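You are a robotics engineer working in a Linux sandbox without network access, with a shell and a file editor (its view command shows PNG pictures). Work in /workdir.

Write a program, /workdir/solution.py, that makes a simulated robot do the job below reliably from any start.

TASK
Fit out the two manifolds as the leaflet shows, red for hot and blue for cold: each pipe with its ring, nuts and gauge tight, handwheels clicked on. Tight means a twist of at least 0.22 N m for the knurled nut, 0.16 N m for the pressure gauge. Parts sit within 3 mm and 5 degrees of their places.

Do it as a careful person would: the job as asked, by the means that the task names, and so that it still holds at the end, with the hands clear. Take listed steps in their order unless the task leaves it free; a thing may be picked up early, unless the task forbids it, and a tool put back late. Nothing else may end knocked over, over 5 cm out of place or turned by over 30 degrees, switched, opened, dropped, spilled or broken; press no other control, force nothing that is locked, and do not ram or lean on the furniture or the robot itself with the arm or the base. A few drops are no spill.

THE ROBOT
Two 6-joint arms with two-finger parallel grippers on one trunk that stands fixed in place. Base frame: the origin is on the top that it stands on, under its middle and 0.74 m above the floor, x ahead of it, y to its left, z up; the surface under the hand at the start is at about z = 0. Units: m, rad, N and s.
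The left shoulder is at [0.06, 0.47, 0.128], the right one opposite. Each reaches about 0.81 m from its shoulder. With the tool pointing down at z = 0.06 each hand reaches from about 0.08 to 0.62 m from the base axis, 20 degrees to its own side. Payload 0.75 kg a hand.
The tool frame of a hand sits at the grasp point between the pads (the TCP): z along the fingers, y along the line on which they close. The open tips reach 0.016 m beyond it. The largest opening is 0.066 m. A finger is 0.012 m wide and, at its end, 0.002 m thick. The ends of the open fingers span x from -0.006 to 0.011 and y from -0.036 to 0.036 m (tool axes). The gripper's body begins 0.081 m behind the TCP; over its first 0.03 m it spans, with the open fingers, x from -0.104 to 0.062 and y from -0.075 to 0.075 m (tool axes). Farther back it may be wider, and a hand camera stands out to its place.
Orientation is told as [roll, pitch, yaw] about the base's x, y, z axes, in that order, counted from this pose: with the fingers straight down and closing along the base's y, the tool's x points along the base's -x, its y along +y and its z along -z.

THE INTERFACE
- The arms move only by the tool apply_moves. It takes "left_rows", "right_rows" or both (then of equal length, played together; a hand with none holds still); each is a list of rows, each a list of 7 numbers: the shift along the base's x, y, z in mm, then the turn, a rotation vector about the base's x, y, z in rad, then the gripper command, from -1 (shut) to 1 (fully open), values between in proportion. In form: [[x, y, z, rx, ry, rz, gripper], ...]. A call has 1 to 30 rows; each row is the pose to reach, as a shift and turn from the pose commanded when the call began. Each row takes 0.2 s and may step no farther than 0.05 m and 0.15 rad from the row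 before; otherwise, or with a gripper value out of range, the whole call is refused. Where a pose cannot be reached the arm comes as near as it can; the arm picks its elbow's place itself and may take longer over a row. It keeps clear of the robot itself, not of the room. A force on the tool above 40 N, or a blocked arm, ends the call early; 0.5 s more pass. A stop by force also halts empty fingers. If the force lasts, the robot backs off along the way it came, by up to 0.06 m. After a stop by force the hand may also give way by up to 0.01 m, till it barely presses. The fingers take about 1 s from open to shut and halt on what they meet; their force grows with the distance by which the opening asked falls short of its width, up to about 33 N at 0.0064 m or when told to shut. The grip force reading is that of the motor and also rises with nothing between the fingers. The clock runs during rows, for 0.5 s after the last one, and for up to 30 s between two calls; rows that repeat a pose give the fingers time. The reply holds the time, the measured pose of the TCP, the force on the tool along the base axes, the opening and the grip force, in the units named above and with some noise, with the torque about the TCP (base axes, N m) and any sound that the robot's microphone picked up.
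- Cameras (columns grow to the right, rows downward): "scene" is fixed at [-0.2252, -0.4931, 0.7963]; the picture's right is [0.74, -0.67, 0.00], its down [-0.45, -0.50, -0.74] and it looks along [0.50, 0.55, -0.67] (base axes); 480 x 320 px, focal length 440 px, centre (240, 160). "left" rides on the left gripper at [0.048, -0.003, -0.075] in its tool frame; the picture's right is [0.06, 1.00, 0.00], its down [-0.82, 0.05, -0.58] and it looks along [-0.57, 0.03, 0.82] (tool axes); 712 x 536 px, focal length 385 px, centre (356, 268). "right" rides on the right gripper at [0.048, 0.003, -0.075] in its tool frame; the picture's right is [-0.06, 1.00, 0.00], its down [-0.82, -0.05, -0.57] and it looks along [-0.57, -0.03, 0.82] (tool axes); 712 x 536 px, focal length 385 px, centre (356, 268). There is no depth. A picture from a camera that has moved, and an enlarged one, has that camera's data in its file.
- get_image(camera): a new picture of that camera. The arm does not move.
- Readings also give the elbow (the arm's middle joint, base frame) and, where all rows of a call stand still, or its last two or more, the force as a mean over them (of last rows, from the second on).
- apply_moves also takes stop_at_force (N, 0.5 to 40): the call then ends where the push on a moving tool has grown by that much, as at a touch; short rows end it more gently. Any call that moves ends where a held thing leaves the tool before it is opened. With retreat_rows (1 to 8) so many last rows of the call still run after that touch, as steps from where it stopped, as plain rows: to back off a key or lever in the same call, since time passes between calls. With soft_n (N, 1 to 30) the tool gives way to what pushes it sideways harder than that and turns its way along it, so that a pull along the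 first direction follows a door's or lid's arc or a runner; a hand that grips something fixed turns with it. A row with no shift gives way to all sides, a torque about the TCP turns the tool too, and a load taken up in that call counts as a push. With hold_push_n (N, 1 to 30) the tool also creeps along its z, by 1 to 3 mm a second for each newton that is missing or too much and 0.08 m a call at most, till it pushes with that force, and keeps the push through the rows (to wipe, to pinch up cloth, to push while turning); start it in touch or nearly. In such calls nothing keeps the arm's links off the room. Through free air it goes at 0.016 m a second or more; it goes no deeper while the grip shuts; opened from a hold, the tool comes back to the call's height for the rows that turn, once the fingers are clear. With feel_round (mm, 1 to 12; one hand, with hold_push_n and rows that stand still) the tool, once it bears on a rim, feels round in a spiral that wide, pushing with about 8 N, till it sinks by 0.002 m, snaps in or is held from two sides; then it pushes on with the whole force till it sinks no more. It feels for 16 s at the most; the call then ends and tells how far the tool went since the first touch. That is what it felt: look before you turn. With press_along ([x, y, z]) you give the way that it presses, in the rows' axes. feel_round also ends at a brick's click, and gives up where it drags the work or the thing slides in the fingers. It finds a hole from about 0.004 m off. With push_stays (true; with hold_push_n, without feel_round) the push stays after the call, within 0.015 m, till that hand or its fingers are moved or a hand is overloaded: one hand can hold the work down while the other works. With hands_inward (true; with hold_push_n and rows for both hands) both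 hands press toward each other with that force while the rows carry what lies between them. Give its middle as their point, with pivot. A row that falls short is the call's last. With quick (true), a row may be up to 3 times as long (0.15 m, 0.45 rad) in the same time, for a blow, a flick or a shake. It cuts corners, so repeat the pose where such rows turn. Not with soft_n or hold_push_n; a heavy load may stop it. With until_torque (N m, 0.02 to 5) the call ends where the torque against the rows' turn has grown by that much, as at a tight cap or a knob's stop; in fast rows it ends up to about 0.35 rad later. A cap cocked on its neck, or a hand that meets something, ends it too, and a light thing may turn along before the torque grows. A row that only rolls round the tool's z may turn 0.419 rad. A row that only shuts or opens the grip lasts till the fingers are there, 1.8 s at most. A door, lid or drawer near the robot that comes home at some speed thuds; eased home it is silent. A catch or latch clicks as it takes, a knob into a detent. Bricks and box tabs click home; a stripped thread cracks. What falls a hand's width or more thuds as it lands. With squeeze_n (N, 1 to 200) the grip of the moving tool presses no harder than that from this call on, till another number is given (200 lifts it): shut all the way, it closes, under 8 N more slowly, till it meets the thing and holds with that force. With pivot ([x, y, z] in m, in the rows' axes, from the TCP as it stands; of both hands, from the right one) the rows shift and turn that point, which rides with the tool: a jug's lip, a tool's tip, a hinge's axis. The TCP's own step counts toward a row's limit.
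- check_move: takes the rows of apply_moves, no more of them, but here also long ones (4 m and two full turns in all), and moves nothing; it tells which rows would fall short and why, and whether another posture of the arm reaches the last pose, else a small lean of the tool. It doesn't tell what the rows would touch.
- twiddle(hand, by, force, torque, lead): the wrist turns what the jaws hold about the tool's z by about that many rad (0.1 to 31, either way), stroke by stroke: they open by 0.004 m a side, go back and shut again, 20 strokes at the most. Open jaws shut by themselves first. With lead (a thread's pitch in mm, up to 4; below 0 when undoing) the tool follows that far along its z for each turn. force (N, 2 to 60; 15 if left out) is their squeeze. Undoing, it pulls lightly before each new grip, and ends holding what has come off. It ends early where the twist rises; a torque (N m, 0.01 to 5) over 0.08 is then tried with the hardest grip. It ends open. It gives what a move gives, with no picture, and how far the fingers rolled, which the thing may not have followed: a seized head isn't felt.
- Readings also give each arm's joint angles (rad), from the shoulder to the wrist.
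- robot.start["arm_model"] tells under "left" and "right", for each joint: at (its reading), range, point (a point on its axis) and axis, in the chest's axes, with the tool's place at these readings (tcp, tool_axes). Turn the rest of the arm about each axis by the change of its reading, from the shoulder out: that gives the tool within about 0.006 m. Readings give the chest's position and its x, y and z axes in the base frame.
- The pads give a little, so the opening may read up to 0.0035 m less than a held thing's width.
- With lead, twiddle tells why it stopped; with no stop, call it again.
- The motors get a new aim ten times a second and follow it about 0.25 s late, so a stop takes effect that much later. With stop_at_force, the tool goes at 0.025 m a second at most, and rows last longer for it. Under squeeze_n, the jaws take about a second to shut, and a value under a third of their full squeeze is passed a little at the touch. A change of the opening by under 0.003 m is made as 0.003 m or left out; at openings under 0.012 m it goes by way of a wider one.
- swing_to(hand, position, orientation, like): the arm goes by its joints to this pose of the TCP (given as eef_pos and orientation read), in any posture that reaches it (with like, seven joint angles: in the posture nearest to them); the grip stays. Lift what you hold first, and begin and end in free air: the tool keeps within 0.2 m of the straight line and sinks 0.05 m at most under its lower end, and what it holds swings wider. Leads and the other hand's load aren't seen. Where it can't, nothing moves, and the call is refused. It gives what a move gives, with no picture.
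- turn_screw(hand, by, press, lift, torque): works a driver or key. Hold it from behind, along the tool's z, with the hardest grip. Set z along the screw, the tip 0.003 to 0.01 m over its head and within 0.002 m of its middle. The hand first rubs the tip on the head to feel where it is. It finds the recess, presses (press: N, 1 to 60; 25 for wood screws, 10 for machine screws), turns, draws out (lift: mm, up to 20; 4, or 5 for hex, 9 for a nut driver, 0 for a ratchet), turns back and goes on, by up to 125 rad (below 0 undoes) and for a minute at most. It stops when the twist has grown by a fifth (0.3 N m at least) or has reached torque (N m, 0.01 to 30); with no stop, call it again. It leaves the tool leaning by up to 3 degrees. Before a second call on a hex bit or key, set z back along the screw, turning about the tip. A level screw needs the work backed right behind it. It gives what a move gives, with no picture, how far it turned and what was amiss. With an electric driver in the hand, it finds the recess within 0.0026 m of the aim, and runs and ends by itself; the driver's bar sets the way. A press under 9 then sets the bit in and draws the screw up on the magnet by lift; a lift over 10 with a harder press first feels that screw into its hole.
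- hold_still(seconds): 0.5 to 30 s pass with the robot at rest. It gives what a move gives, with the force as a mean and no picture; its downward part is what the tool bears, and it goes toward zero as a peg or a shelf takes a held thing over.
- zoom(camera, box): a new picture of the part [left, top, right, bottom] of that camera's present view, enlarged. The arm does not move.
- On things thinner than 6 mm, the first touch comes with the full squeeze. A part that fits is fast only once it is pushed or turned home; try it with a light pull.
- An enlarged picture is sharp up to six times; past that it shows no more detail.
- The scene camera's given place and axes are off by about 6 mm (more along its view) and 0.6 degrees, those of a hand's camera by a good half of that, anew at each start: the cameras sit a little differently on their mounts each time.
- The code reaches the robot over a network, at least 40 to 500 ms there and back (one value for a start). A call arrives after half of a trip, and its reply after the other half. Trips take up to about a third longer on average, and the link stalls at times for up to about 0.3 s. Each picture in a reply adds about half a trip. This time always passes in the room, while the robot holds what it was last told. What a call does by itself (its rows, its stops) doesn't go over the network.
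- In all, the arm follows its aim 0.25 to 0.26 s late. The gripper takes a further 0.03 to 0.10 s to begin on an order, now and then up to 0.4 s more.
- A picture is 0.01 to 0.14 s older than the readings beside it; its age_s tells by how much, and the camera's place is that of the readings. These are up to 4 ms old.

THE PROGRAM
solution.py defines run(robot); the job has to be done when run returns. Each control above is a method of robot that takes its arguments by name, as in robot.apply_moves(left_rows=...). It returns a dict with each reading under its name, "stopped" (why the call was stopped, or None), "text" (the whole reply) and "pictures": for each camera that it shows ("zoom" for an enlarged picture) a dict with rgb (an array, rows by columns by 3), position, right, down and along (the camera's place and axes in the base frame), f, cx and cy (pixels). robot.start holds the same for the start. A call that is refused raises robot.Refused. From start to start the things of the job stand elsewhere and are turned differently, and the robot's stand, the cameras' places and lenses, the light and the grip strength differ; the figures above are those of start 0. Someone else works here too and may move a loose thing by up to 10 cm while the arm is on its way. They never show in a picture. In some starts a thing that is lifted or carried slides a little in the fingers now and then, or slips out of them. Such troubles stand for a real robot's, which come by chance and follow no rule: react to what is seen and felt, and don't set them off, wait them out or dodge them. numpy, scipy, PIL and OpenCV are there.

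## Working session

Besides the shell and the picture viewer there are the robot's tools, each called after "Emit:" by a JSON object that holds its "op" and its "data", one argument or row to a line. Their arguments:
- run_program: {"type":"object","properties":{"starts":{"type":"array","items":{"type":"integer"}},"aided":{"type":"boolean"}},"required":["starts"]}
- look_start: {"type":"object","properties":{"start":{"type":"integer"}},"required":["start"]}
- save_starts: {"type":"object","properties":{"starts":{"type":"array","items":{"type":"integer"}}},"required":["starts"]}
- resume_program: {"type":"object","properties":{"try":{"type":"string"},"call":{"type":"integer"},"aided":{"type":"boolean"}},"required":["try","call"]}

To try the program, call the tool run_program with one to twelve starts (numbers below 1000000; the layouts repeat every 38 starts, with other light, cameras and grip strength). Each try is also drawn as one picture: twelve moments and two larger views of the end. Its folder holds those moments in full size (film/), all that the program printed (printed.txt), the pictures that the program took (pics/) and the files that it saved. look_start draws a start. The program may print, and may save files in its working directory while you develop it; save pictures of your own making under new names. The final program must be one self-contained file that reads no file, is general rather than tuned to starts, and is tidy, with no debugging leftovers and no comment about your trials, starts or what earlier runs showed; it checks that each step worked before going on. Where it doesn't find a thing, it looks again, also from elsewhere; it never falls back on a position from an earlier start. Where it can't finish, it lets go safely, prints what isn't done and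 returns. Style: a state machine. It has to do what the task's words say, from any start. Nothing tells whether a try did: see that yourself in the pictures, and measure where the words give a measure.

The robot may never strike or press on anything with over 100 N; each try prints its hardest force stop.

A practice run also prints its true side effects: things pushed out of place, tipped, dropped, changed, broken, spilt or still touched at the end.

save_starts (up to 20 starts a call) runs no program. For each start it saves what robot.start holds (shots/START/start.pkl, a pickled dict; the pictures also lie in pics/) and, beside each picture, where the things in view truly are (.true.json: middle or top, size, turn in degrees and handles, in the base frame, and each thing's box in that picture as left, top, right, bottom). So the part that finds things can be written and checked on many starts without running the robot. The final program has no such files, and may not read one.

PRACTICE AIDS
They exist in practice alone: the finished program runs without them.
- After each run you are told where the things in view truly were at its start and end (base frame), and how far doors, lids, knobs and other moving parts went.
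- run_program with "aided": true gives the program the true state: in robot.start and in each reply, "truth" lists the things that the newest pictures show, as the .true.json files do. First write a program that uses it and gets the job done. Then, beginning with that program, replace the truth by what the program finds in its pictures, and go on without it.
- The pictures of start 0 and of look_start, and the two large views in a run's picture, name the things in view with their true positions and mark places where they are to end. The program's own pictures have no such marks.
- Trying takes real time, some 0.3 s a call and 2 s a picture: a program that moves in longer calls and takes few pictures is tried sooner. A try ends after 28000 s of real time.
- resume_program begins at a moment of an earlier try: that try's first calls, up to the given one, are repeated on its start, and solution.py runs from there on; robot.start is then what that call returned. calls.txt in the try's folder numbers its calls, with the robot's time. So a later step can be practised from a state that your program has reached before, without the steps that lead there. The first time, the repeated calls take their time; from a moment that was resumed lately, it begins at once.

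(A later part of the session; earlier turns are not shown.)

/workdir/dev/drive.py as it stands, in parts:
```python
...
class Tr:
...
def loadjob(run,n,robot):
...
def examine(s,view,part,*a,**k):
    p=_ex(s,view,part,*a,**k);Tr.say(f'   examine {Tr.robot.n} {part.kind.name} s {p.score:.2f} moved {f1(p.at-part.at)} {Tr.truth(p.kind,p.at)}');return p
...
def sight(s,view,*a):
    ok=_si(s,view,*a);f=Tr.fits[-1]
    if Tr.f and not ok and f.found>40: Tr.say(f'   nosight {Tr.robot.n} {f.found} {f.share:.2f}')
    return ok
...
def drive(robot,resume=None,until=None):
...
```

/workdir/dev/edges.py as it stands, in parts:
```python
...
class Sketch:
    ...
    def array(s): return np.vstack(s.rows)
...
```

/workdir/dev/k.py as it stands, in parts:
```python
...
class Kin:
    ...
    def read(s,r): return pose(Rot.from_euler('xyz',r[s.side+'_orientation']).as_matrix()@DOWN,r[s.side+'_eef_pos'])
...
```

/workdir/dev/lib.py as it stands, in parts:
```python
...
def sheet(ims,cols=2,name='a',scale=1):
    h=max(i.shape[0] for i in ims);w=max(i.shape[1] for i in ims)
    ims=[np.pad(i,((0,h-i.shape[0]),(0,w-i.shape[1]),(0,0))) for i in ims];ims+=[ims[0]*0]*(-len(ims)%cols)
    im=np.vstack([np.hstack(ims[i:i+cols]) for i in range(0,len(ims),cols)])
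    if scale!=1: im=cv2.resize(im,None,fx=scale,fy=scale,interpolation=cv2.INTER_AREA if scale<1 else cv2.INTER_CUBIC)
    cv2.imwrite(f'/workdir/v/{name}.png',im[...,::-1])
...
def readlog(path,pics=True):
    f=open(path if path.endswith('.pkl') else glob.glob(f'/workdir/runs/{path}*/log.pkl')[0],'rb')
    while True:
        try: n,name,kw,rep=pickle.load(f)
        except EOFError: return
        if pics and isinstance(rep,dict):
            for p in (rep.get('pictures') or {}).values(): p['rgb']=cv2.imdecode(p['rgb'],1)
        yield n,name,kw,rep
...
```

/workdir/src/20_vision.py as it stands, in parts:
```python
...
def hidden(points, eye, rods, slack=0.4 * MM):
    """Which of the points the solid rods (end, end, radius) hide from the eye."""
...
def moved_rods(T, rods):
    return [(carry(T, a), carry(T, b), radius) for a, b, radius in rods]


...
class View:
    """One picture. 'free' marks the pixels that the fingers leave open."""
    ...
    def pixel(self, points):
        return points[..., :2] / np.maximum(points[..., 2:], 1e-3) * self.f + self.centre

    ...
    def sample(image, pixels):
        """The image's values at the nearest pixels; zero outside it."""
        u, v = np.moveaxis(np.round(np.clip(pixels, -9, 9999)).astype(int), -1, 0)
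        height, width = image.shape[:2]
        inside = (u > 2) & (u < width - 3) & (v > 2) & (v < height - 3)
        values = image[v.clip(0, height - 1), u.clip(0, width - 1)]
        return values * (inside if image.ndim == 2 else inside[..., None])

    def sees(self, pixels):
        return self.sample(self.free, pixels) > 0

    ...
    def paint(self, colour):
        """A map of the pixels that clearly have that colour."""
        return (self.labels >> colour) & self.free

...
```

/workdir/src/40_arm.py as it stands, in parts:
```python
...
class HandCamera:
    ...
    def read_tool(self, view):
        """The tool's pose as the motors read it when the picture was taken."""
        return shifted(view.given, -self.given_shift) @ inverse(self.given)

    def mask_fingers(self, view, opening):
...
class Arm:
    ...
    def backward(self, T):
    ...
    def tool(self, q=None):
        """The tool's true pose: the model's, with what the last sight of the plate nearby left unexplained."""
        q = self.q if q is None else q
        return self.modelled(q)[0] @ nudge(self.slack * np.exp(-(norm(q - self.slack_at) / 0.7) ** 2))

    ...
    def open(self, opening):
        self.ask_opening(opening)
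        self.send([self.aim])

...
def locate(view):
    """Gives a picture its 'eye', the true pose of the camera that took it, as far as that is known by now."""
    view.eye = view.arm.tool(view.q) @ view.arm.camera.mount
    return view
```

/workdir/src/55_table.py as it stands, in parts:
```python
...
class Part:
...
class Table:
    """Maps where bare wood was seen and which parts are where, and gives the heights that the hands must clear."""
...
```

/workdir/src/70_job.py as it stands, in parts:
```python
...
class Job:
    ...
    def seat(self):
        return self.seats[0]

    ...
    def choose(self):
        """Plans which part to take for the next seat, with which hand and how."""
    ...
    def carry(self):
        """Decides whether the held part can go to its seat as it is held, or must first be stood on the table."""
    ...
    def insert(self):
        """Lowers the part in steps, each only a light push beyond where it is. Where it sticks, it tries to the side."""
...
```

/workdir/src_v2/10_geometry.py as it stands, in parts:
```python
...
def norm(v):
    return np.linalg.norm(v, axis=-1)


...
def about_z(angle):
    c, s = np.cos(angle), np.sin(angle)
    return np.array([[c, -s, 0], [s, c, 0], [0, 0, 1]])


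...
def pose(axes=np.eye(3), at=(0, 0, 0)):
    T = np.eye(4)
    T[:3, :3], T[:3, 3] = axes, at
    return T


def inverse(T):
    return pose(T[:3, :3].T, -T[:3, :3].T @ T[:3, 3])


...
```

```bash
cd /workdir; cat dev/drive.py dev/lib.py dev/ed.py dev/chk.py dev/rng.sh dev/calls.py dev/ins.py dev/pics.py
```

```text
"""Dev driver: runs the Job with a log, a trace file (with truth, if aided) and saved states."""
import lib
from lib import *
import traceback,gzip,resource
NAME={'pipe':'pipe stub','ring':'copper ring','nut':'knurled nut','handwheel':'valve handwheel','gauge':'pressure gauge'}
SHARED={id(o):f's{i}' for i,o in enumerate(list(SEATS)+[RING,NUT,GAUGE,*PIPES.values(),*WHEELS.values()])}
UNSHARED={f's{i}':o for i,o in enumerate(list(SEATS)+[RING,NUT,GAUGE,*PIPES.values(),*WHEELS.values()])}
def f1(v,k=1000): return '['+' '.join('%.1f'%(x*k) for x in np.ravel(v))+']'
class Tr:
    f=None;job=None;robot=None;Y=None
    @classmethod
    def say(c,*a):
        if c.f: print(*a,file=c.f,flush=True)
    @classmethod
    def W(c):
        """true base frame -> my frame"""
        return c.job.calibration.plate@pose(at=(-.315,.225-c.Y,0))
    @classmethod
    def truth(c,kind,at):
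        tr=getattr(c.robot,'truth',None) or []
        if c.Y is None or not tr: return ''
        ts=[(carry(c.W(),t['centre'])-at,t) for t in tr if t['name']==NAME[kind.name.split()[-1]]]
        if not ts: return 'T:none'
        d,t=min(ts,key=lambda x:norm(x[0]));return f"T-me {f1(d)} tilt {t['tilt']}"
class P(pickle.Pickler):
    def persistent_id(s,o):
        if isinstance(o,(Logged,Replay)): return 'robot'
        if id(o) in SHARED: return SHARED[id(o)]
        if o is Tr.job.table.cells: return 'cells'
        if o is Tr.job.scout.shown: return 'shown'
def savejob(job,state):
    os.makedirs('states',exist_ok=True);views=job.scout.views
    if state not in ('search',): job.scout.views=[]
    smp=[a.camera.sample for a in job.arms]
    for a in job.arms: a.camera.sample=None
    with gzip.open(f'states/{job.robot.n:04d}_{state}.pkl','wb',1) as f: P(f).dump((job,Tr.Y))
    job.scout.views=views
    for a,s in zip(job.arms,smp): a.camera.sample=s
def loadjob(run,n,robot):
    path=sorted(glob.glob(f'/workdir/runs/{run}/states/{n:04d}_*.pkl'),key=os.path.getmtime)[-1]
    class U(pickle.Unpickler):
        def persistent_load(s,i):
            if i=='robot': return robot
            if i=='cells': return grid(*(Table.CORNER[k]+Table.CELL*np.arange(Table.SIZE[k]) for k in (0,1)),[0])
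            return UNSHARED.get(i)
    job,Tr.Y=U(gzip.open(path)).load()
    start=pickle.load(open(f'/workdir/runs/{run}/first.pkl','rb'))
    for a in job.arms:
        v=View(start['pictures'][a.side]);a.camera.mask_fingers(v,.066);a.camera.sample=v
    job.scout.shown=Scout(job.table,job.arms).shown;Tr.job=job;job.first=start
    return job,path.split('/')[-1][5:-4]
STATES='wake find_plate survey search choose approach grasp carry set_down aim insert release screw tighten press check done skip finish'.split()
def wrapstate(name):
    fn=getattr(Job,name)
    def w(s):
        r=s.robot;t0=time.process_time()
        if Tr.Y is None:
            ys=[t['centre'][1] for t in getattr(r,'truth',None) or [] if t['name']=='pipe stub' and abs(t['centre'][2]-.044)<.002]
            if ys: Tr.Y=min((.315,.365,.415,.465),key=lambda y:abs(y-np.median(ys)))
        if Tr.f and name in ('choose','search','carry','screw','press') and isinstance(r,Logged): savejob(s,name)
        Tr.say(f"{r.n} t{r.last['time']:.0f} {name.upper()} {s.arm.side[0]} {s.seats[0].name if s.seats and name=='choose' else ''}")
        try: nxt=fn(s)
        except Halt as e: Tr.say(f'   !! HALT {r.n} {e}');Tr.events.append(f'{r.n}:{name}:{str(e)[-28:] if len(str(e))<40 else str(e)[28:70]}');raise
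        except r.Refused as e: Tr.say(f'   !! REFUSED {r.n} {e}');Tr.events.append(f'{r.n}:{name}:REFUSED {str(e)[:80]}');raise
        Tr.cpu[name]=Tr.cpu.get(name,0)+time.process_time()-t0
        a=s.arm
        if name=='search':
            for p in s.table.loose: 
                if not hasattr(p,'told'): p.told=1;Tr.say(f'   found {p.kind.name} {f1(p.at)} lean {lean(p.axis):.1f} s {p.score:.2f}')
        if name=='choose' and nxt==s.approach: Tr.say(f'   {a.side} {f1(s.part.at)} tilt {tilt(s.goal):.2f} q {f1(a.backward(s.goal),1)} crowd {Terrain(s.table,but=s.part).crowding(a,s.goal,finger_points(s.part.kind.opening)):.1f}')
        if name=='grasp': Tr.say(f'   miss {f1(gap(s.goal,a.tool())[:3])} w {a.opening} hold {f1(s.hold[:3,3])}')
        if name=='aim' and nxt==s.insert: Tr.say(f'   entry {f1(s.entry-s.on_seat(s.seat.meets))} slack {f1(a.slack[:3])} tilt {tilt(s.goal):.2f} q5 {a.q[5]:.1f}')
        if name=='insert': Tr.say(f'   foot {f1(carry(a.tool(),s.held_point(0))-s.on_seat(s.seat.lands))} F {a.push}')
        if nxt and (nxt.__name__ in ('search','skip') and name not in('survey','search') or nxt.__name__ in('set_down','carry') and name!='grasp'): Tr.events.append(f'{r.n}:{name}>{nxt.__name__}')
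        return nxt
    w.__name__=name;setattr(Job,name,w)
Tr.events=[];Tr.cpu={}
for _n in STATES: wrapstate(_n)
_ex=Table.examine
def examine(s,view,part,*a,**k):
    p=_ex(s,view,part,*a,**k);Tr.say(f'   examine {Tr.robot.n} {part.kind.name} s {p.score:.2f} moved {f1(p.at-part.at)} {Tr.truth(p.kind,p.at)}');return p
Table.examine=examine
_rh=Job.refit_hold
def refit_hold(s,view):
    b=s.hold;Tr.fits=[];ok=_rh(s,view);g=gap(b,s.hold)
    Tr.say(f"   hold {Tr.robot.n} share {max(f.share for f in Tr.fits):.2f} shift {f1(s.hold[:3,3]-b[:3,3])} turn {norm(g[3:5])*57.3:.1f} {Tr.truth(s.part.kind,(s.arm.tool()@s.hold)[:3,3])}");return ok
Job.refit_hold=refit_hold
_fit=View.fit;Tr.fits=[]
def fit(s,*a,**k):
    f=_fit(s,*a,**k);Tr.fits=Tr.fits[-20:]+[f];return f
View.fit=fit
_si=Calibration.sight
def sight(s,view,*a):
    ok=_si(s,view,*a);f=Tr.fits[-1]
    if Tr.f and not ok and f.found>40: Tr.say(f'   nosight {Tr.robot.n} {f.found} {f.share:.2f}')
    return ok
Calibration.sight=sight
_roll=Arm.roll
def roll(s,angle,*a,**k):
    r=_roll(s,angle,*a,**k)
    if k: Tr.say(f'   stroke to {s.q[5]:.2f} w {s.opening} off {f1(s.tool()[:3,3]-Tr.job.on_seat(0))}')
    elif s.grip<-.9: Tr.f and print(f' {s.twist:.2f}',end='',file=Tr.f)
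    return r
Arm.roll=roll
def drive(robot,resume=None,until=None):
    robot=Logged(robot,resume[1] if resume else 0);Tr.robot=robot;Tr.f=open('trace.txt','w')
    try:
        if resume: job,state=loadjob(*resume[:2],robot);state=resume[2] if len(resume)>2 else state;first=job.__dict__.pop('first')
        else: job=Tr.job=Job(robot);state='wake';first=robot.start
        pickle.dump({'pictures':{k:first['pictures'][k] for k in('left','right')}},open('first.pkl','wb'))
        if until: job.seats=job.seats[:until] if isinstance(until,int) else [s for s in job.seats if until(s)]
        job.run(getattr(job,state))
    except Exception as e: print("CRASH",repr(e)[:200]);Tr.say(traceback.format_exc())
    print('t',robot.last['time'],'calls',robot.n,'left',len(job.seats),'undone',len(job.undone),'|'.join(Tr.events)[:500])
    Tr.say('cpu',{k:round(v) for k,v in Tr.cpu.items()},'MB',resource.getrusage(0).ru_maxrss//1024)
import glob,pickle,sys,os,json,time
for _f in sorted(glob.glob('/workdir/src/[0-8]*.py')): exec(compile(open(_f).read(),_f,'exec'),globals())
np.set_printoptions(precision=2,suppress=True,linewidth=200)
def show(view,items=(),gamma=.7):
    im=(255*(view.rgb.clip(0,255)/255)**gamma).astype(np.uint8);im[view.free==0]//=2
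    for shape,T,*rest in items:
        E=shape.edges(inverse(T)[:3,3],rest[0] if rest else ());Q,uv,n=view.project(T,E)
        for u in uv[view.sees(uv)]: cv2.circle(im,tuple(np.round(u*8).astype(int)),6,(0,255,0),-1,cv2.LINE_AA,3)
    return im
def sheet(ims,cols=2,name='a',scale=1):
    h=max(i.shape[0] for i in ims);w=max(i.shape[1] for i in ims)
    ims=[np.pad(i,((0,h-i.shape[0]),(0,w-i.shape[1]),(0,0))) for i in ims];ims+=[ims[0]*0]*(-len(ims)%cols)
    im=np.vstack([np.hstack(ims[i:i+cols]) for i in range(0,len(ims),cols)])
    if scale!=1: im=cv2.resize(im,None,fx=scale,fy=scale,interpolation=cv2.INTER_AREA if scale<1 else cv2.INTER_CUBIC)
    cv2.imwrite(f'/workdir/v/{name}.png',im[...,::-1])
MD=np.array([1000]*3+[57.3]*3)
class Logged:
    """Dev wrapper: numbers the calls and streams them to log.pkl."""
    def __init__(s,robot,n=0):
        s.r=robot;s.n=n;s.start=robot.start;s.Refused=robot.Refused;s.f=open('log.pkl','wb');s.last=robot.start;s.truth=robot.start.get('truth');s.put('start',{},robot.start)
    def put(s,name,kw,rep):
        if isinstance(rep,dict) and rep.get('pictures'):
            rep={**rep,'pictures':{k:{**p,'rgb':cv2.imencode('.png',p['rgb'],[cv2.IMWRITE_PNG_COMPRESSION,1])[1]} for k,p in rep['pictures'].items()}}
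        pickle.dump((s.n,name,kw,rep),s.f);s.f.flush()
    def __getattr__(s,name):
        def call(**kw):
            s.n+=1
            try: rep=getattr(s.r,name)(**kw)
            except s.Refused as e: s.put(name,kw,str(e));raise
            s.put(name,kw,rep)
            if 'time' in rep and 'left_eef_pos' in rep: s.last=rep
            if rep.get('truth'): s.truth=rep['truth']
            return rep
        return call
def readlog(path,pics=True):
    f=open(path if path.endswith('.pkl') else glob.glob(f'/workdir/runs/{path}*/log.pkl')[0],'rb')
    while True:
        try: n,name,kw,rep=pickle.load(f)
        except EOFError: return
        if pics and isinstance(rep,dict):
            for p in (rep.get('pictures') or {}).values(): p['rgb']=cv2.imdecode(p['rgb'],1)
        yield n,name,kw,rep
class _P(pickle.Pickler):
    def persistent_id(s,o): return 'robot' if isinstance(o,(Logged,Replay)) else None
def save(obj,robot,tag=''):
    os.makedirs('states',exist_ok=True);_P(open(f'states/{robot.n:04d}.pkl','wb')).dump(obj);print(f'[saved {robot.n} {tag}]')
def load(run,n,robot):
    class U(pickle.Unpickler):
        def persistent_load(s,i): return robot
    return U(open(glob.glob(f'/workdir/runs/{run}*/states/{n:04d}.pkl')[0],'rb')).load()
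class Replay:
    class Refused(Exception): pass
    def __init__(s,run,n=0):
        s.it=readlog(run);s.n,_,_,s.start=next(s.it);s.last=s.start
        while s.n<n: s.n,_,_,s.last=next(s.it)
    def __getattr__(s,name):
        def call(**kw):
            s.n,nm,k,rep=next(s.it);assert nm==name,(s.n,nm,name)
            if isinstance(rep,str): raise s.Refused(rep)
            if rep.get('truth'): s.truth=rep['truth']
            return rep
        return call
def down(p,yaw=0,tilt=0,toward=0): return pose(turn(-tilt*about_z(toward)@Y)@about_z(yaw)@DOWN,p)
def travel(a,T,h=.2,**kw):
    now=a.tool();path=[];q=a.q
    if now[2,3]<h-.005: path+=a.straight(shifted(now,Z*(h-now[2,3])));q=path[-1]
    over=shifted(T,Z*max(0,h-T[2,3]));e=a.joints(over);n=int(abs((e-q)/[.09,.09,.1,.13,.13,.13]).max())+1
    path+=list(np.linspace(q,e,n+1)[1:])
    if T[2,3]<h: path+=a.straight(T,since=e)
    else: path+=[e]
    return a.follow(path,**kw)
def say(r,keys=('left_wrist_force','left_wrist_torque','left_grip_width','left_gripper_force')):
    t=r['text'];print('   |',' / '.join(l for l in t.split('\n') if not l.startswith(('left_','right_','chest','time','left joints','right joints','hardest','stops so')))[:600],[r[k] for k in keys],'t',r['time'])
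V,F,P,A,S,T,L,J=['/workdir/src/'+n+'.py' for n in '20_vision 30_fixture 35_parts 40_arm 50_survey 55_table 60_plan 70_job'.split()]
def sub(path, old, new):
    s=open(path).read()
    assert s.count(old)==1, (path, old[:70], s.count(old))
    open(path,'w').write(s.replace(old,new))
def between(path, a, b, new):
    s=open(path).read()
    assert s.count(a)==1,(a,s.count(a))
    i=s.index(a);j=s.index(b,i+len(a))
    open(path,'w').write(s[:i]+new+s[j:])
from drive import *
class R: pass
res={}
for run in sys.argv[1:]:
    tr=open(f'/workdir/runs/{run}/trace.txt').read();import re
    ns={int(n):k for n,k in re.findall(r'CHECK l \n   examine (\d+) (?:red |blue )?(\w+)',tr) if int(n)<260}
    job,_=loadjob(run,sorted(int(os.path.basename(p)[:4]) for p in glob.glob(f'/workdir/runs/{run}/states/*choose.pkl'))[4],R);a=job.arms[0];a.slack*=0
    for n,name,kw,rep in readlog(run):
        if n>260: break
        if n in ns:
            v=View(rep['pictures']['left'],a.camera.balance);a.camera.mask_fingers(v,.066);v.arm=a;v.q=a.backward(a.camera.read_tool(v));locate(v)
            job.calibration.sight(v,moved_rods(inverse(job.calibration.plate),[p.rod() for p in job.table.mounted]))
            at=a.tool(v.q)[:3,3];seat=min(SEATS[4:8],key=lambda s:norm(carry(job.calibration.plate,(*s.place,.1))-at))
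            for kind,z in ((RING,.0845),(NUT,.0875)):
                p=job.table.examine(v,Part(kind,pose(at=carry(job.calibration.plate,(*seat.place,z)))),.003);res.setdefault((kind.name,'after',ns[n],seat.manifold),[]).append(p.score)
for k,v in sorted(res.items()): print(k,np.sort(v))
rng () 
{ 
    awk -v a=$2 -v b=$3 '/^[0-9]+ t/{p=($1>=a && $1<=b)} p' runs/$1/trace.txt | grep -v "RELEASE\|DONE\|APPROACH\|CARRY\|GRASP" | cut -c1-170
}
from lib import *
run=sys.argv[1];lo,hi=(int(sys.argv[2]),int(sys.argv[3])) if len(sys.argv)>3 else (0,9999);only='stops' in sys.argv
for n,name,kw,r in readlog(run,False):
    if not lo<=n<=hi or name=='start': continue
    if isinstance(r,str): print(n,name,'REFUSED',r[:200]);continue
    side='right' if 'right_rows' in kw or kw.get('hand')=='right' or kw.get('camera')=='right' else 'left'
    if name in('get_image','zoom'):
        if not only: print(n,name)
        continue
    t=' / '.join(l for l in r['text'].split('\n') if not l.startswith(('left_','right_','chest','time','left joints','right joints','hardest','stops so')))
    if only and not t: continue
    rows=kw.get(side+'_rows');o={k:v for k,v in kw.items() if 'rows' not in k}
    print(n,name[:5],side[0],len(rows) if rows else '',np.round(rows[-1],1) if rows else '',o or '',np.array(r[side+'_eef_pos'])*1000,'F',r[side+'_wrist_force'],'w',r[side+'_grip_width'],'t',r['time'],t[:400])
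"""per call: true tool pos (my model at last saved state) relative to a point"""
from drive import *
run=sys.argv[1];lo,hi=int(sys.argv[2]),int(sys.argv[3])
ns=sorted(int(os.path.basename(p)[:4]) for p in glob.glob(f'/workdir/runs/{run}/states/*.pkl'));n0=max(n for n in ns if n<=lo)
class R: pass
job,_=loadjob(run,n0,R);a=job.arms[0]
for n,name,kw,r in readlog(run,False):
    if lo<=n<=hi and name=='apply_moves':
        a=job.arms['right_rows' in kw];a.take(r);rows=kw[a.side+'_rows'];T=a.tool()
        t=' / '.join(l for l in r['text'].split('\n') if not l.startswith(('left_','right_','chest','time','left joints','right joints','hardest','stops so')))
        print(n,len(rows),f1(rows[-1][:3],1),'pinch-seat',f1(carry(T,PINCH)-job.on_seat(0)),'tilt %.1f'%(tilt(T)*57.3),'F',r[a.side+'_wrist_force'],'w',a.opening,t[:150])
from lib import *
run=sys.argv[1];want=[int(x) for x in sys.argv[2:] if x.isdigit()];opt=dict(x.split('=') for x in sys.argv[2:] if '=' in x)
ims=[];ns=[]
for n,name,kw,rep in readlog(run):
    if name in ('zoom','get_image') and (not want or n in want) and not isinstance(rep,str):
        im=(255*(list(rep['pictures'].values())[0]['rgb']/255)**.7).astype(np.uint8)[:int(opt.get('h',999))];im=im.copy();cv2.putText(im,str(n),(5,25),0,.8,(255,255,0),2);ims.append(im);ns.append(n)
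print(ns);sheet(ims,int(opt.get('c',2)),scale=float(opt.get('s',1)))
```

```bash
cd /workdir; cat > solution.py <<'E'
import sys;sys.path.insert(0,'/workdir/dev')
from drive import drive
def run(robot): drive(robot)
E
cd dev; sed -i 's/^res={}/res={};R.n=0;Tr.robot=R/' chk.py; timeout 500 python chk.py 024_start36 024_start27 024_start5 024_start20 024_start33 024_start29 2>&1 | tail -20
```

```text
('nut', 'after', 'pipe', 0) [0.27 0.28 0.3  0.3  0.3  0.3  0.31 0.32 0.33 0.34 0.34 0.37]
('nut', 'after', 'pipe', 1) [0.26 0.27 0.27 0.29 0.3  0.3  0.31 0.33 0.33 0.35 0.36 0.37]
('nut', 'after', 'ring', 0) [0.24 0.25 0.29 0.29 0.31 0.32 0.34 0.35 0.36 0.38 0.39]
('nut', 'after', 'ring', 1) [0.24 0.25 0.27 0.28 0.28 0.29 0.29 0.3  0.3  0.31 0.31 0.38]
('ring', 'after', 'pipe', 0) [0.27 0.27 0.3  0.31 0.33 0.35 0.36 0.36 0.37 0.4  0.4  0.41]
('ring', 'after', 'pipe', 1) [0.52 0.54 0.56 0.56 0.58 0.59 0.62 0.64 0.65 0.65 0.68 0.72]
('ring', 'after', 'ring', 0) [0.44 0.74 0.75 0.79 0.8  0.81 0.81 0.82 0.82 0.84 0.89]
('ring', 'after', 'ring', 1) [0.8  0.81 0.83 0.83 0.84 0.84 0.86 0.86 0.86 0.86 0.9  0.92]
```

```bash
cd /workdir/dev; cat > chk2.py <<'E'
from drive import *
class R: pass
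res={};R.n=0;Tr.robot=R;ims=[]
_r=Table.rate
def rate(s,*a,**k):
    p=_r(s,*a,**k);R.rough=p.score;return p
Table.rate=rate
for run in sys.argv[1:]:
    tr=open(f'/workdir/runs/{run}/trace.txt').read();import re
    ns={int(n):k for n,k in re.findall(r'CHECK l \n   examine (\d+) (?:red |blue )?(\w+)',tr) if int(n)<260}
    job,_=loadjob(run,sorted(int(os.path.basename(p)[:4]) for p in glob.glob(f'/workdir/runs/{run}/states/*choose.pkl'))[4],R);a=job.arms[0];a.slack*=0
    for n,name,kw,rep in readlog(run):
        if n>260: break
        if n in ns:
            v=View(rep['pictures']['left'],a.camera.balance);a.camera.mask_fingers(v,.066);v.arm=a;v.q=a.backward(a.camera.read_tool(v));locate(v)
            job.calibration.sight(v,moved_rods(inverse(job.calibration.plate),[p.rod() for p in job.table.mounted]))
            at=a.tool(v.q)[:3,3];seat=min(SEATS[4:8],key=lambda s:norm(carry(job.calibration.plate,(*s.place,.1))-at))
            for kind,z in ((RING,.0845),):
                p=job.table.examine(v,Part(kind,pose(at=carry(job.calibration.plate,(*seat.place,z)))),.003);res.setdefault((kind.name,'after',ns[n],seat.manifold),[]).append((R.rough,2*p.score-R.rough))
                if seat is SEATS[4] or seat is SEATS[6]:
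                    u=v.pixel(carry(inverse(v.eye),p.at)).astype(int);im=(255*(v.rgb.clip(0,255)/255)**.7).astype(np.uint8);m=v.paint(COPPER)
                    c=lambda x:cv2.resize(cv2.getRectSubPix(x,(90,90),tuple(map(float,u))),None,fx=1.5,fy=1.5)
                    ims+=[c(im),c(np.dstack([m*255]*3))]
for k,v in sorted(res.items()): print(k,'\n',np.array(v).T)
sheet(ims,8)
E
timeout 500 python chk2.py 024_start36 024_start27 024_start5 024_start20 024_start33 024_start29 2>&1 | tail -20
```

```text
('ring', 'after', 'pipe', 0) 
 [[0.06 0.08 0.11 0.   0.08 0.03 0.06 0.16 0.14 0.09 0.06 0.06]
 [0.53 0.63 0.61 0.72 0.46 0.5  0.59 0.66 0.66 0.53 0.74 0.68]]
('ring', 'after', 'pipe', 1) 
 [[0.55 0.52 0.54 0.54 0.61 0.69 0.69 0.7  0.64 0.71 0.56 0.62]
 [0.64 0.56 0.59 0.77 0.51 0.61 0.56 0.75 0.4  0.57 0.6  0.74]]
('ring', 'after', 'ring', 0) 
 [[0.77 0.2  0.76 0.72 0.7  0.81 0.89 0.76 0.85 0.85 0.89]
 [0.87 0.68 0.82 0.79 0.78 0.79 0.76 0.85 0.77 0.84 0.89]]
('ring', 'after', 'ring', 1) 
 [[0.9  0.93 0.87 0.85 0.9  0.92 0.81 0.93 0.85 0.9  0.85 0.9 ]
 [0.75 0.79 0.76 0.87 0.76 0.77 0.87 0.79 0.75 0.94 0.87 0.9 ]]
```

View /workdir/v/a.png

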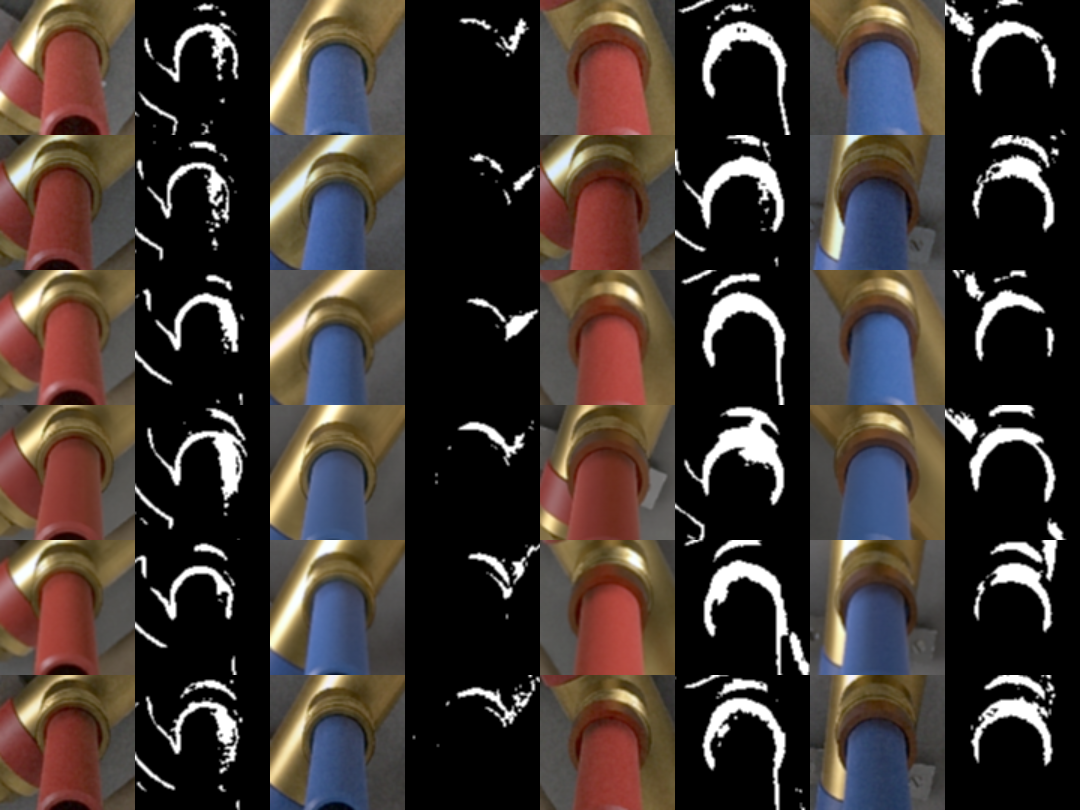

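```bash
cd /workdir/dev; python - <<'E'
s=open('chk2.py').read()
s=s.replace("append((R.rough,2*p.score-R.rough))","append((surf(v,p,job,seat),surf(v,Part(kind,pose(at=carry(job.calibration.plate,(*seat.place,z)))),job,seat)))")
s=s.replace("for run in sys.argv","""def surf(v,p,job,seat):
    rim=np.array([about_z(s)[:,0] for s in SPINS]);pts=carry(p.T,np.r_[rim*.0103+.0045*Z,rim*.0112+.002*Z])
    c=p.at;rods=[(c-.02*Z,c+.056*Z,.0085),(c-.0045*Z,c+.0045*Z,.0112)]
    px=v.pixel(carry(inverse(v.eye),pts[~hidden(pts,v.eye[:3,3],rods)]));px=px[v.sees(px)]
    return v.sample(v.paint(COPPER),px).mean()
for run in sys.argv""")
open('chk2.py','w').write(s)
E
timeout 500 python chk2.py 024_start36 024_start27 024_start5 024_start20 024_start33 024_start29 2>&1 | tail -20
```

```text
('ring', 'after', 'pipe', 0) 
 [[0.   0.   0.03 0.   0.19 0.03 0.06 0.06 0.09 0.   0.03 0.03]
 [0.   0.   0.   0.   0.   0.   0.   0.   0.03 0.   0.   0.03]]
('ring', 'after', 'pipe', 1) 
 [[0.38 0.41 0.38 0.23 0.42 0.48 0.48 0.32 0.35 0.45 0.41 0.42]
 [0.44 0.42 0.39 0.34 0.55 0.55 0.47 0.48 0.55 0.52 0.39 0.42]]
('ring', 'after', 'ring', 0) 
 [[0.77 0.03 0.63 0.61 0.71 0.81 0.9  0.6  0.74 0.8  0.77]
 [0.7  0.   0.77 0.71 0.68 0.71 0.81 0.73 0.77 0.73 0.77]]
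('ring', 'after', 'ring', 1) 
 [[0.87 0.9  0.9  0.87 0.94 0.87 0.77 0.94 0.87 0.87 0.91 0.9 ]
 [0.93 0.87 0.94 0.81 0.97 0.83 0.94 1.   0.84 0.8  0.72 0.87]]
```

Emit:
{"op": "run_program", "data": {
  "starts": [34,36],
  "aided": true
}}

```text
start 34: the program ran to its end; ended at 1261 s after 738 calls; force stops 0; side effects: man red is still touched; picture: runs/028_start34/film.png
truly, at the start (base frame, m): pipe stub middle [0.265, 0.415, 0.044], turned -90.0 degrees; copper ring middle [0.558, 0.441, 0.005], turned -105.0 degrees; pipe stub middle [0.385, 0.415, 0.044], turned -90.0 degrees; copper ring middle [0.459, 0.257, 0.005], turned 151.0 degrees; pipe stub middle [0.445, 0.415, 0.044], turned -90.0 degrees; copper ring middle [0.184, 0.469, 0.005], turned 8.0 degrees; pipe stub middle [0.325, 0.415, 0.044], turned -90.0 degrees; copper ring middle [0.508, 0.557, 0.005], turned 82.0 degrees; knurled nut middle [0.464, 0.145, 0.013], turned 78.0 degrees; knurled nut middle [0.161, -0.127, 0.013], turned -43.0 degrees; knurled nut middle [0.124, 0.101, 0.013], turned -93.0 degrees; knurled nut middle [0.502, -0.187, 0.013], turned -17.0 degrees; valve handwheel middle [0.376, -0.042, 0.01], turned -115.0 degrees; valve handwheel middle [0.297, -0.158, 0.01], turned -149.0 degrees; pressure gauge middle [0.519, 0.244, 0.019], turned 180.0 degrees; subpanel cover middle [0.403, -0.36, 0.016], turned -180.0 degrees
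truly, at the end (base frame, m): pipe stub middle [0.361, 0.22, 0.1], turned -134.0 degrees; pipe stub middle [0.361, 0.154, 0.1], turned -120.0 degrees; pipe stub middle [0.269, 0.155, 0.1], turned -135.0 degrees; pipe stub middle [0.269, 0.22, 0.1], turned -140.0 degrees; knurled nut middle [0.269, 0.155, 0.082], turned 71.0 degrees; knurled nut middle [0.361, 0.22, 0.082], turned -50.0 degrees; knurled nut middle [0.361, 0.155, 0.082], turned 18.0 degrees; knurled nut middle [0.269, 0.22, 0.082], turned -11.0 degrees; valve handwheel middle [0.32, 0.441, 0.29], turned -74.0 degrees; valve handwheel middle [0.297, -0.158, 0.01], turned -149.0 degrees; pressure gauge middle [0.519, 0.244, 0.019], turned 180.0 degrees; neutral bar middle [0.225, -0.415, 0.012], turned 0.0 degrees; subpanel cover middle [0.403, -0.36, 0.016], turned -180.0 degrees; cable entry middle [0.225, -0.31, 0.017], turned -90.0 degrees; cable entry middle [0.225, -0.24, 0.017], turned -90.0 degrees; breaker schedule card middle [0.622, -0.305, 0.059], turned -90.0 degrees
Not done: red handwheel on the hot manifold
Not done: blue handwheel on the cold manifold
Not done: gauge on the cold manifold
t 1261.0 calls 738 left 3 undone 0 174:aim>carry|264:grasp:something is in the way|352:grasp:something is in the way|424:carry>set_down|538:insert:the part did not go in|558:insert:the part did not go in|562:aim>carry|581:insert:the part did not go in|601:insert:the part did not go in|605:aim>carry|624:insert:the part did not go in|645:insert:the part did not go in|666:insert:the part did not go in|687:insert:the part did not go in|708:insert:the part did not go in|729:insert:the part did not go in|733:aim:the held part does not

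start 36: the program ran to its end; ended at 696 s after 397 calls; force stops 0; side effects: man nut2 is still touched; picture: runs/028_start36/film.png
truly, at the start (base frame, m): pipe stub middle [0.265, 0.315, 0.044], turned -90.0 degrees; pipe stub middle [0.385, 0.315, 0.044], turned -90.0 degrees; copper ring middle [0.458, 0.03, 0.005], turned -65.0 degrees; pipe stub middle [0.445, 0.315, 0.044], turned -90.0 degrees; copper ring middle [0.176, 0.166, 0.005], turned 98.0 degrees; pipe stub middle [0.325, 0.315, 0.044], turned -90.0 degrees; copper ring middle [0.507, 0.14, 0.005], turned -146.0 degrees; knurled nut middle [0.051, -0.093, 0.013], turned 80.0 degrees; knurled nut middle [0.476, -0.025, 0.013], turned -156.0 degrees; knurled nut middle [0.314, -0.163, 0.013], turned -8.0 degrees; knurled nut middle [0.192, -0.244, 0.013], turned -72.0 degrees; valve handwheel middle [0.384, -0.23, 0.01], turned 20.0 degrees; valve handwheel middle [0.397, -0.145, 0.01], turned 54.0 degrees; pressure gauge middle [0.292, -0.136, 0.031], turned -153.0 degrees; leaflet middle [0.654, 0.08, 0.133], turned -90.0 degrees; cable entry middle [0.225, -0.34, 0.017], turned -90.0 degrees
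truly, at the end (base frame, m): pipe stub middle [0.361, 0.055, 0.1], turned -121.0 degrees; pipe stub middle [0.361, 0.12, 0.1], turned -120.0 degrees; copper ring middle [0.268, 0.12, 0.085], turned -34.0 degrees; pipe stub middle [0.269, 0.12, 0.1], turned -135.0 degrees; pipe stub middle [0.269, 0.056, 0.1], turned -120.0 degrees; copper ring middle [0.269, 0.056, 0.085], turned -115.0 degrees; knurled nut middle [0.051, -0.093, 0.013], turned 80.0 degrees; knurled nut middle [0.327, 0.44, 0.289], turned -72.0 degrees; knurled nut middle [0.314, -0.163, 0.013], turned -8.0 degrees; knurled nut middle [0.361, 0.055, 0.082], turned 58.0 degrees; valve handwheel middle [0.384, -0.23, 0.01], turned 20.0 degrees; valve handwheel middle [0.397, -0.145, 0.01], turned 54.0 degrees; pressure gauge middle [0.292, -0.136, 0.031], turned -153.0 degrees; cable entry middle [0.225, -0.41, 0.017], turned -90.0 degrees; subpanel cover middle [0.403, -0.46, 0.016], turned -180.0 degrees; cable entry middle [0.225, -0.34, 0.017], turned -90.0 degrees
Not done: nut on the hot manifold
Not done: nut on the cold manifold
Not done: nut on the cold manifold
Not done: red handwheel on the hot manifold
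Not done: blue handwheel on the cold manifold
Not done: gauge on the cold manifold
t 696.0 calls 397 left 6 undone 0 212:approach>search|221:carry>set_down|313:grasp:something is in the way|326:aim:the pipe does not show|330:aim:the pipe does not show|334:aim:the pipe does not show|338:aim:the pipe does not show|342:aim:the pipe does not show|346:aim:the pipe does not show|350:aim:the pipe does not show|354:aim:the pipe does not show|358:aim:the pipe does not show|362:aim:the pipe does not show|366:aim:the pipe does not show|370:aim:the pipe does not show|374:aim:the pipe does not show|378:aim:the pipe does no
```

```bash
cd /workdir; . dev/rng.sh; rng 028_start34 160 180;echo ...; rng 028_start34 255 565; echo; echo ======; rng 028_start36 200 335
```

```text
165 t317 CHECK l 
   examine 167 ring s 0.84 moved [-0.7 -0.7 -0.1] T-me [-0.3 -0.3 0.6] tilt 0
167 t320 CHOOSE l ring on the cold manifold
   left [188.8 468.9 4.5] tilt 0.40 q [-0.0 -0.1 2.6 -0.0 1.1 -0.0] crowd 0.7
   examine 169 ring s 0.82 moved [-0.9 -0.8 -0.0] T-me [2.0 0.1 0.5] tilt 0
   miss [-0.4 -0.3 -0.6] w 0.021 hold [2.7 0.0 14.4]
172 t330 AIM l 
   hold 174 share 0.78 shift [-1.4 0.0 -0.7] turn 12.0 T-me [-0.1 -0.4 0.1] tilt 0
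174 t337 AIM l 
   hold 176 share 0.77 shift [-0.0 -0.0 0.1] turn 0.0 T-me [0.3 -0.2 1.0] tilt 12
   entry [0.1 0.0 0.2] slack [0.3 -0.2 0.2] tilt 0.61 q5 -1.8
176 t341 INSERT l 
   foot [1.4 -0.2 0.2] F 14.1
...
257 t476 CHOOSE l nut on the hot manifold
   left [159.9 -128.7 12.5] tilt 0.20 q [-1.4 0.9 0.8 0.0 1.2 -0.1] crowd 0.1
   examine 259 nut s 0.86 moved [-0.5 0.2 -0.2] T-me [0.0 1.0 0.7] tilt 0
   !! HALT 264 something is in the way
266 t493 CHOOSE l nut on the hot manifold
   left [159.4 -128.5 12.3] tilt 0.20 q [-1.4 0.9 0.8 -0.1 1.2 0.5] crowd 0.1
   examine 268 nut s 0.86 moved [-0.5 -0.1 -0.1] T-me [0.5 1.1 0.8] tilt 0
   miss [-1.9 2.2 -0.8] w 0.0321 hold [5.1 -0.0 9.8]
275 t506 AIM l 
   hold 277 share 0.86 shift [1.7 -0.0 -0.5] turn 0.4 T-me [-0.1 -0.1 -0.8] tilt 0
   entry [-0.8 -0.4 0.1] slack [0.3 0.0 0.2] tilt 0.22 q5 1.2
277 t511 INSERT l 
   foot [0.8 0.6 0.0] F 16.1
290 t529 SCREW l 
   stroke to 2.71 w 0.0324 off [0.3 0.2 99.7]
   stroke to 2.72 w 0.0318 off [-0.6 0.3 98.4]
   stroke to 2.71 w 0.0324 off [0.2 0.2 99.5]
   stroke to -0.44 w 0.0327 off [0.7 0.0 99.4]
   stroke to 0.43 w 0.0318 off [0.8 -0.8 99.5]
329 t603 TIGHTEN l 
345 t623 CHOOSE l nut on the cold manifold
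   left [467.3 140.5 12.5] tilt 0.40 q [-0.5 0.6 1.4 -0.4 1.1 1.5] crowd 0.5
   examine 347 nut s 0.78 moved [-1.3 0.2 0.7] T-me [-0.2 -0.0 -0.2] tilt 0
   !! HALT 352 something is in the way
354 t638 CHOOSE l nut on the cold manifold
   left [466.0 140.7 13.2] tilt 0.00 q [-0.7 0.7 1.2 0.0 1.2 -0.7] crowd 0.5
   examine 356 nut s 0.86 moved [0.6 -0.1 -0.4] T-me [-0.7 0.0 0.2] tilt 0
   miss [1.5 0.7 -2.6] w 0.0312 hold [1.9 -0.0 11.7]
359 t650 AIM l 
   hold 361 share 0.92 shift [0.5 0.0 -0.2] turn 0.6 T-me [-0.1 0.2 -0.5] tilt 0
   entry [-0.4 -0.0 0.1] slack [0.4 -0.4 -0.0] tilt 0.00 q5 -2.0
361 t655 INSERT l 
   foot [0.4 -1.1 1.2] F 12.6
370 t669 SCREW l 
   stroke to 2.70 w 0.0315 off [0.4 0.3 98.4]
   stroke to 2.70 w 0.0324 off [0.6 0.1 98.0]
   stroke to 2.70 w 0.0324 off [0.4 -0.0 99.2]
   stroke to -0.43 w 0.0318 off [1.5 -0.4 98.6]
   stroke to 1.20 w 0.0318 off [0.4 -0.2 98.1]
405 t738 TIGHTEN l 
418 t752 CHOOSE l nut on the cold manifold
   right [499.6 -191.5 12.5] tilt 0.20 q [0.6 0.6 1.4 -0.2 1.0 1.0] crowd 0.2
   examine 421 nut s 0.87 moved [-0.4 -0.7 0.9] T-me [0.4 0.5 -0.4] tilt 0
   miss [0.8 -0.8 0.1] w 0.0321 hold [2.3 0.0 8.9]
424 t768 SET_DOWN r 
   hold 426 share 0.84 shift [0.8 0.0 -0.1] turn 0.2 T-me [0.5 0.8 -0.3] tilt 0
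430 t780 CHOOSE r nut on the cold manifold
   left [161.7 86.4 12.5] tilt 0.00 q [-1.3 0.3 1.8 0.0 1.0 -0.5] crowd 0.2
   examine 433 nut s 0.87 moved [1.8 0.5 0.6] T-me [-0.1 -0.1 -0.1] tilt 0
   miss [-0.5 2.5 -0.1] w 0.0321 hold [4.1 -0.0 9.0]
440 t801 AIM l 
   hold 442 share 0.96 shift [0.2 0.1 -0.3] turn 0.6 T-me [0.4 -0.6 -0.8] tilt 0
   entry [-0.1 -0.5 0.2] slack [0.5 -0.2 0.3] tilt 0.01 q5 0.6
442 t806 INSERT l 
   foot [0.7 0.9 1.0] F 15.8
455 t824 SCREW l 
   stroke to 2.71 w 0.0315 off [-0.8 1.0 98.1]
   stroke to 2.71 w 0.0315 off [-1.5 1.2 97.6]
   stroke to 2.70 w 0.0321 off [-1.7 1.3 96.3]
   stroke to -0.42 w 0.0327 off [1.5 -0.3 99.1]
   stroke to 0.71 w 0.0321 off [0.5 2.9 98.5]
494 t907 TIGHTEN l 
511 t928 CHOOSE l red handwheel on the hot manifold
   left [375.5 -45.4 9.5] tilt 0.20 q [-1.0 0.9 0.9 -0.0 1.2 0.0] crowd 0.1
   examine 513 red handwheel s 0.84 moved [-0.2 1.0 1.1] T-me [0.6 -0.3 -0.6] tilt 0
   miss [-4.7 0.8 -5.0] w 0.0423 hold [8.7 -0.0 16.8]
520 t944 AIM l 
   hold 522 share 0.76 shift [1.4 -0.2 -1.7] turn 2.3 T-me [1.4 -1.8 -2.4] tilt 1
   entry [0.0 0.0 0.0] slack [0.2 0.0 0.2] tilt 0.26 q5 0.5
522 t950 INSERT l 
   !! HALT 538 the part did not go in
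540 t974 AIM l 
   hold 542 share 0.77 shift [0.4 0.0 -0.6] turn 4.8 T-me [1.3 -1.9 -2.9] tilt 3
   entry [0.0 0.0 0.0] slack [0.4 0.1 0.2] tilt 0.34 q5 0.6
542 t976 INSERT l 
   !! HALT 558 the part did not go in
560 t1000 AIM l 
   hold 562 share 0.79 shift [0.5 0.0 -0.7] turn 7.4 T-me [1.3 -1.5 -2.5] tilt 6
562 t1003 AIM l 
   hold 564 share 0.72 shift [-0.2 0.0 0.4] turn 0.1 T-me [2.1 -1.0 -2.3] tilt 1
   entry [0.0 0.0 0.0] slack [0.4 0.1 -0.0] tilt 0.47 q5 0.4
564 t1006 INSERT l 
   !! HALT 581 the part did not go in

======
207 t386 CHECK l 
   examine 209 ring s 0.76 moved [-0.6 0.3 -0.2] T-me [-0.4 -0.3 0.7] tilt 0
209 t390 CHOOSE l nut on the hot manifold
   right [194.9 -243.9 12.5] tilt 0.00 q [1.0 -0.0 2.4 0.0 0.8 -0.0] crowd 0.1
   examine 212 nut s 0.00 moved [0.0 0.0 0.0] T-me [12.4 55.0 0.5] tilt 0
212 t401 SEARCH r 
   found nut [207.1 -188.7 12.5] lean 0.0 s 0.85
216 t407 CHOOSE r nut on the hot manifold
   right [207.1 -188.7 12.5] tilt 0.00 q [1.1 0.1 2.2 -0.0 0.9 0.0] crowd 0.1
   examine 218 nut s 0.85 moved [0.1 -1.3 0.4] T-me [1.0 1.0 0.1] tilt 0
   miss [-0.2 0.7 1.3] w 0.0318 hold [3.7 -0.0 7.8]
221 t416 SET_DOWN r 
   hold 223 share 0.81 shift [-0.1 0.0 -0.5] turn 0.1 T-me [-0.3 0.9 -0.4] tilt 0
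227 t426 CHOOSE r nut on the hot manifold
   left [165.4 39.3 12.5] tilt 0.00 q [-1.3 0.5 1.6 -0.0 1.1 0.2] crowd 0.2
   examine 230 nut s 0.92 moved [0.6 0.6 0.2] T-me [-0.0 0.1 0.3] tilt 0
   miss [-0.3 1.1 0.5] w 0.0318 hold [3.8 -0.0 8.5]
233 t443 AIM l 
   hold 236 share 0.93 shift [-0.6 -0.0 -0.7] turn 0.1 T-me [-0.3 0.5 -0.5] tilt 0
   entry [0.4 0.2 0.2] slack [-0.2 -0.1 0.1] tilt 0.00 q5 -1.9
236 t451 INSERT l 
   foot [0.1 -0.1 0.9] F 9.6
251 t470 SCREW l 
   stroke to 2.70 w 0.0322 off [0.8 -0.4 100.8]
   stroke to 2.70 w 0.0317 off [-1.0 0.1 99.9]
   stroke to 2.71 w 0.0315 off [1.9 -1.0 96.5]
   stroke to -0.43 w 0.0323 off [0.1 -0.1 95.3]
   stroke to 0.94 w 0.0317 off [0.0 1.4 95.2]
287 t538 TIGHTEN l 
306 t558 CHOOSE l nut on the hot manifold
   left [480.1 -25.8 12.5] tilt 0.40 q [-0.9 0.9 0.8 0.0 1.0 -0.1] crowd 1.1
   examine 308 nut s 0.82 moved [0.1 2.8 0.6] T-me [-0.2 -1.6 -0.1] tilt 0
   !! HALT 313 something is in the way
315 t574 CHOOSE l nut on the hot manifold
   left [480.2 -23.1 13.1] tilt 0.60 q [-0.7 0.9 0.9 -0.5 1.0 1.1] crowd 0.5
   examine 317 nut s 0.76 moved [-0.9 -1.7 0.8] T-me [-0.3 -0.8 -1.0] tilt 0
   miss [-4.7 -2.8 -0.2] w 0.0318 hold [7.1 0.0 9.6]
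324 t589 AIM l 
   hold 326 share 0.92 shift [0.6 -0.1 -0.6] turn 0.1 T-me [-0.4 -1.3 -0.4] tilt 1
   !! HALT 326 the pipe does not show
328 t597 AIM l 
   hold 330 share 0.93 shift [-0.0 -0.0 0.1] turn 0.1 T-me [-0.8 -0.4 -0.3] tilt 0
   !! HALT 330 the pipe does not show
332 t602 AIM l 
   hold 334 share 0.93 shift [0.0 -0.0 -0.0] turn 0.1 T-me [-0.4 -1.4 -1.1] tilt 0
   !! HALT 334 the pipe does not show
```

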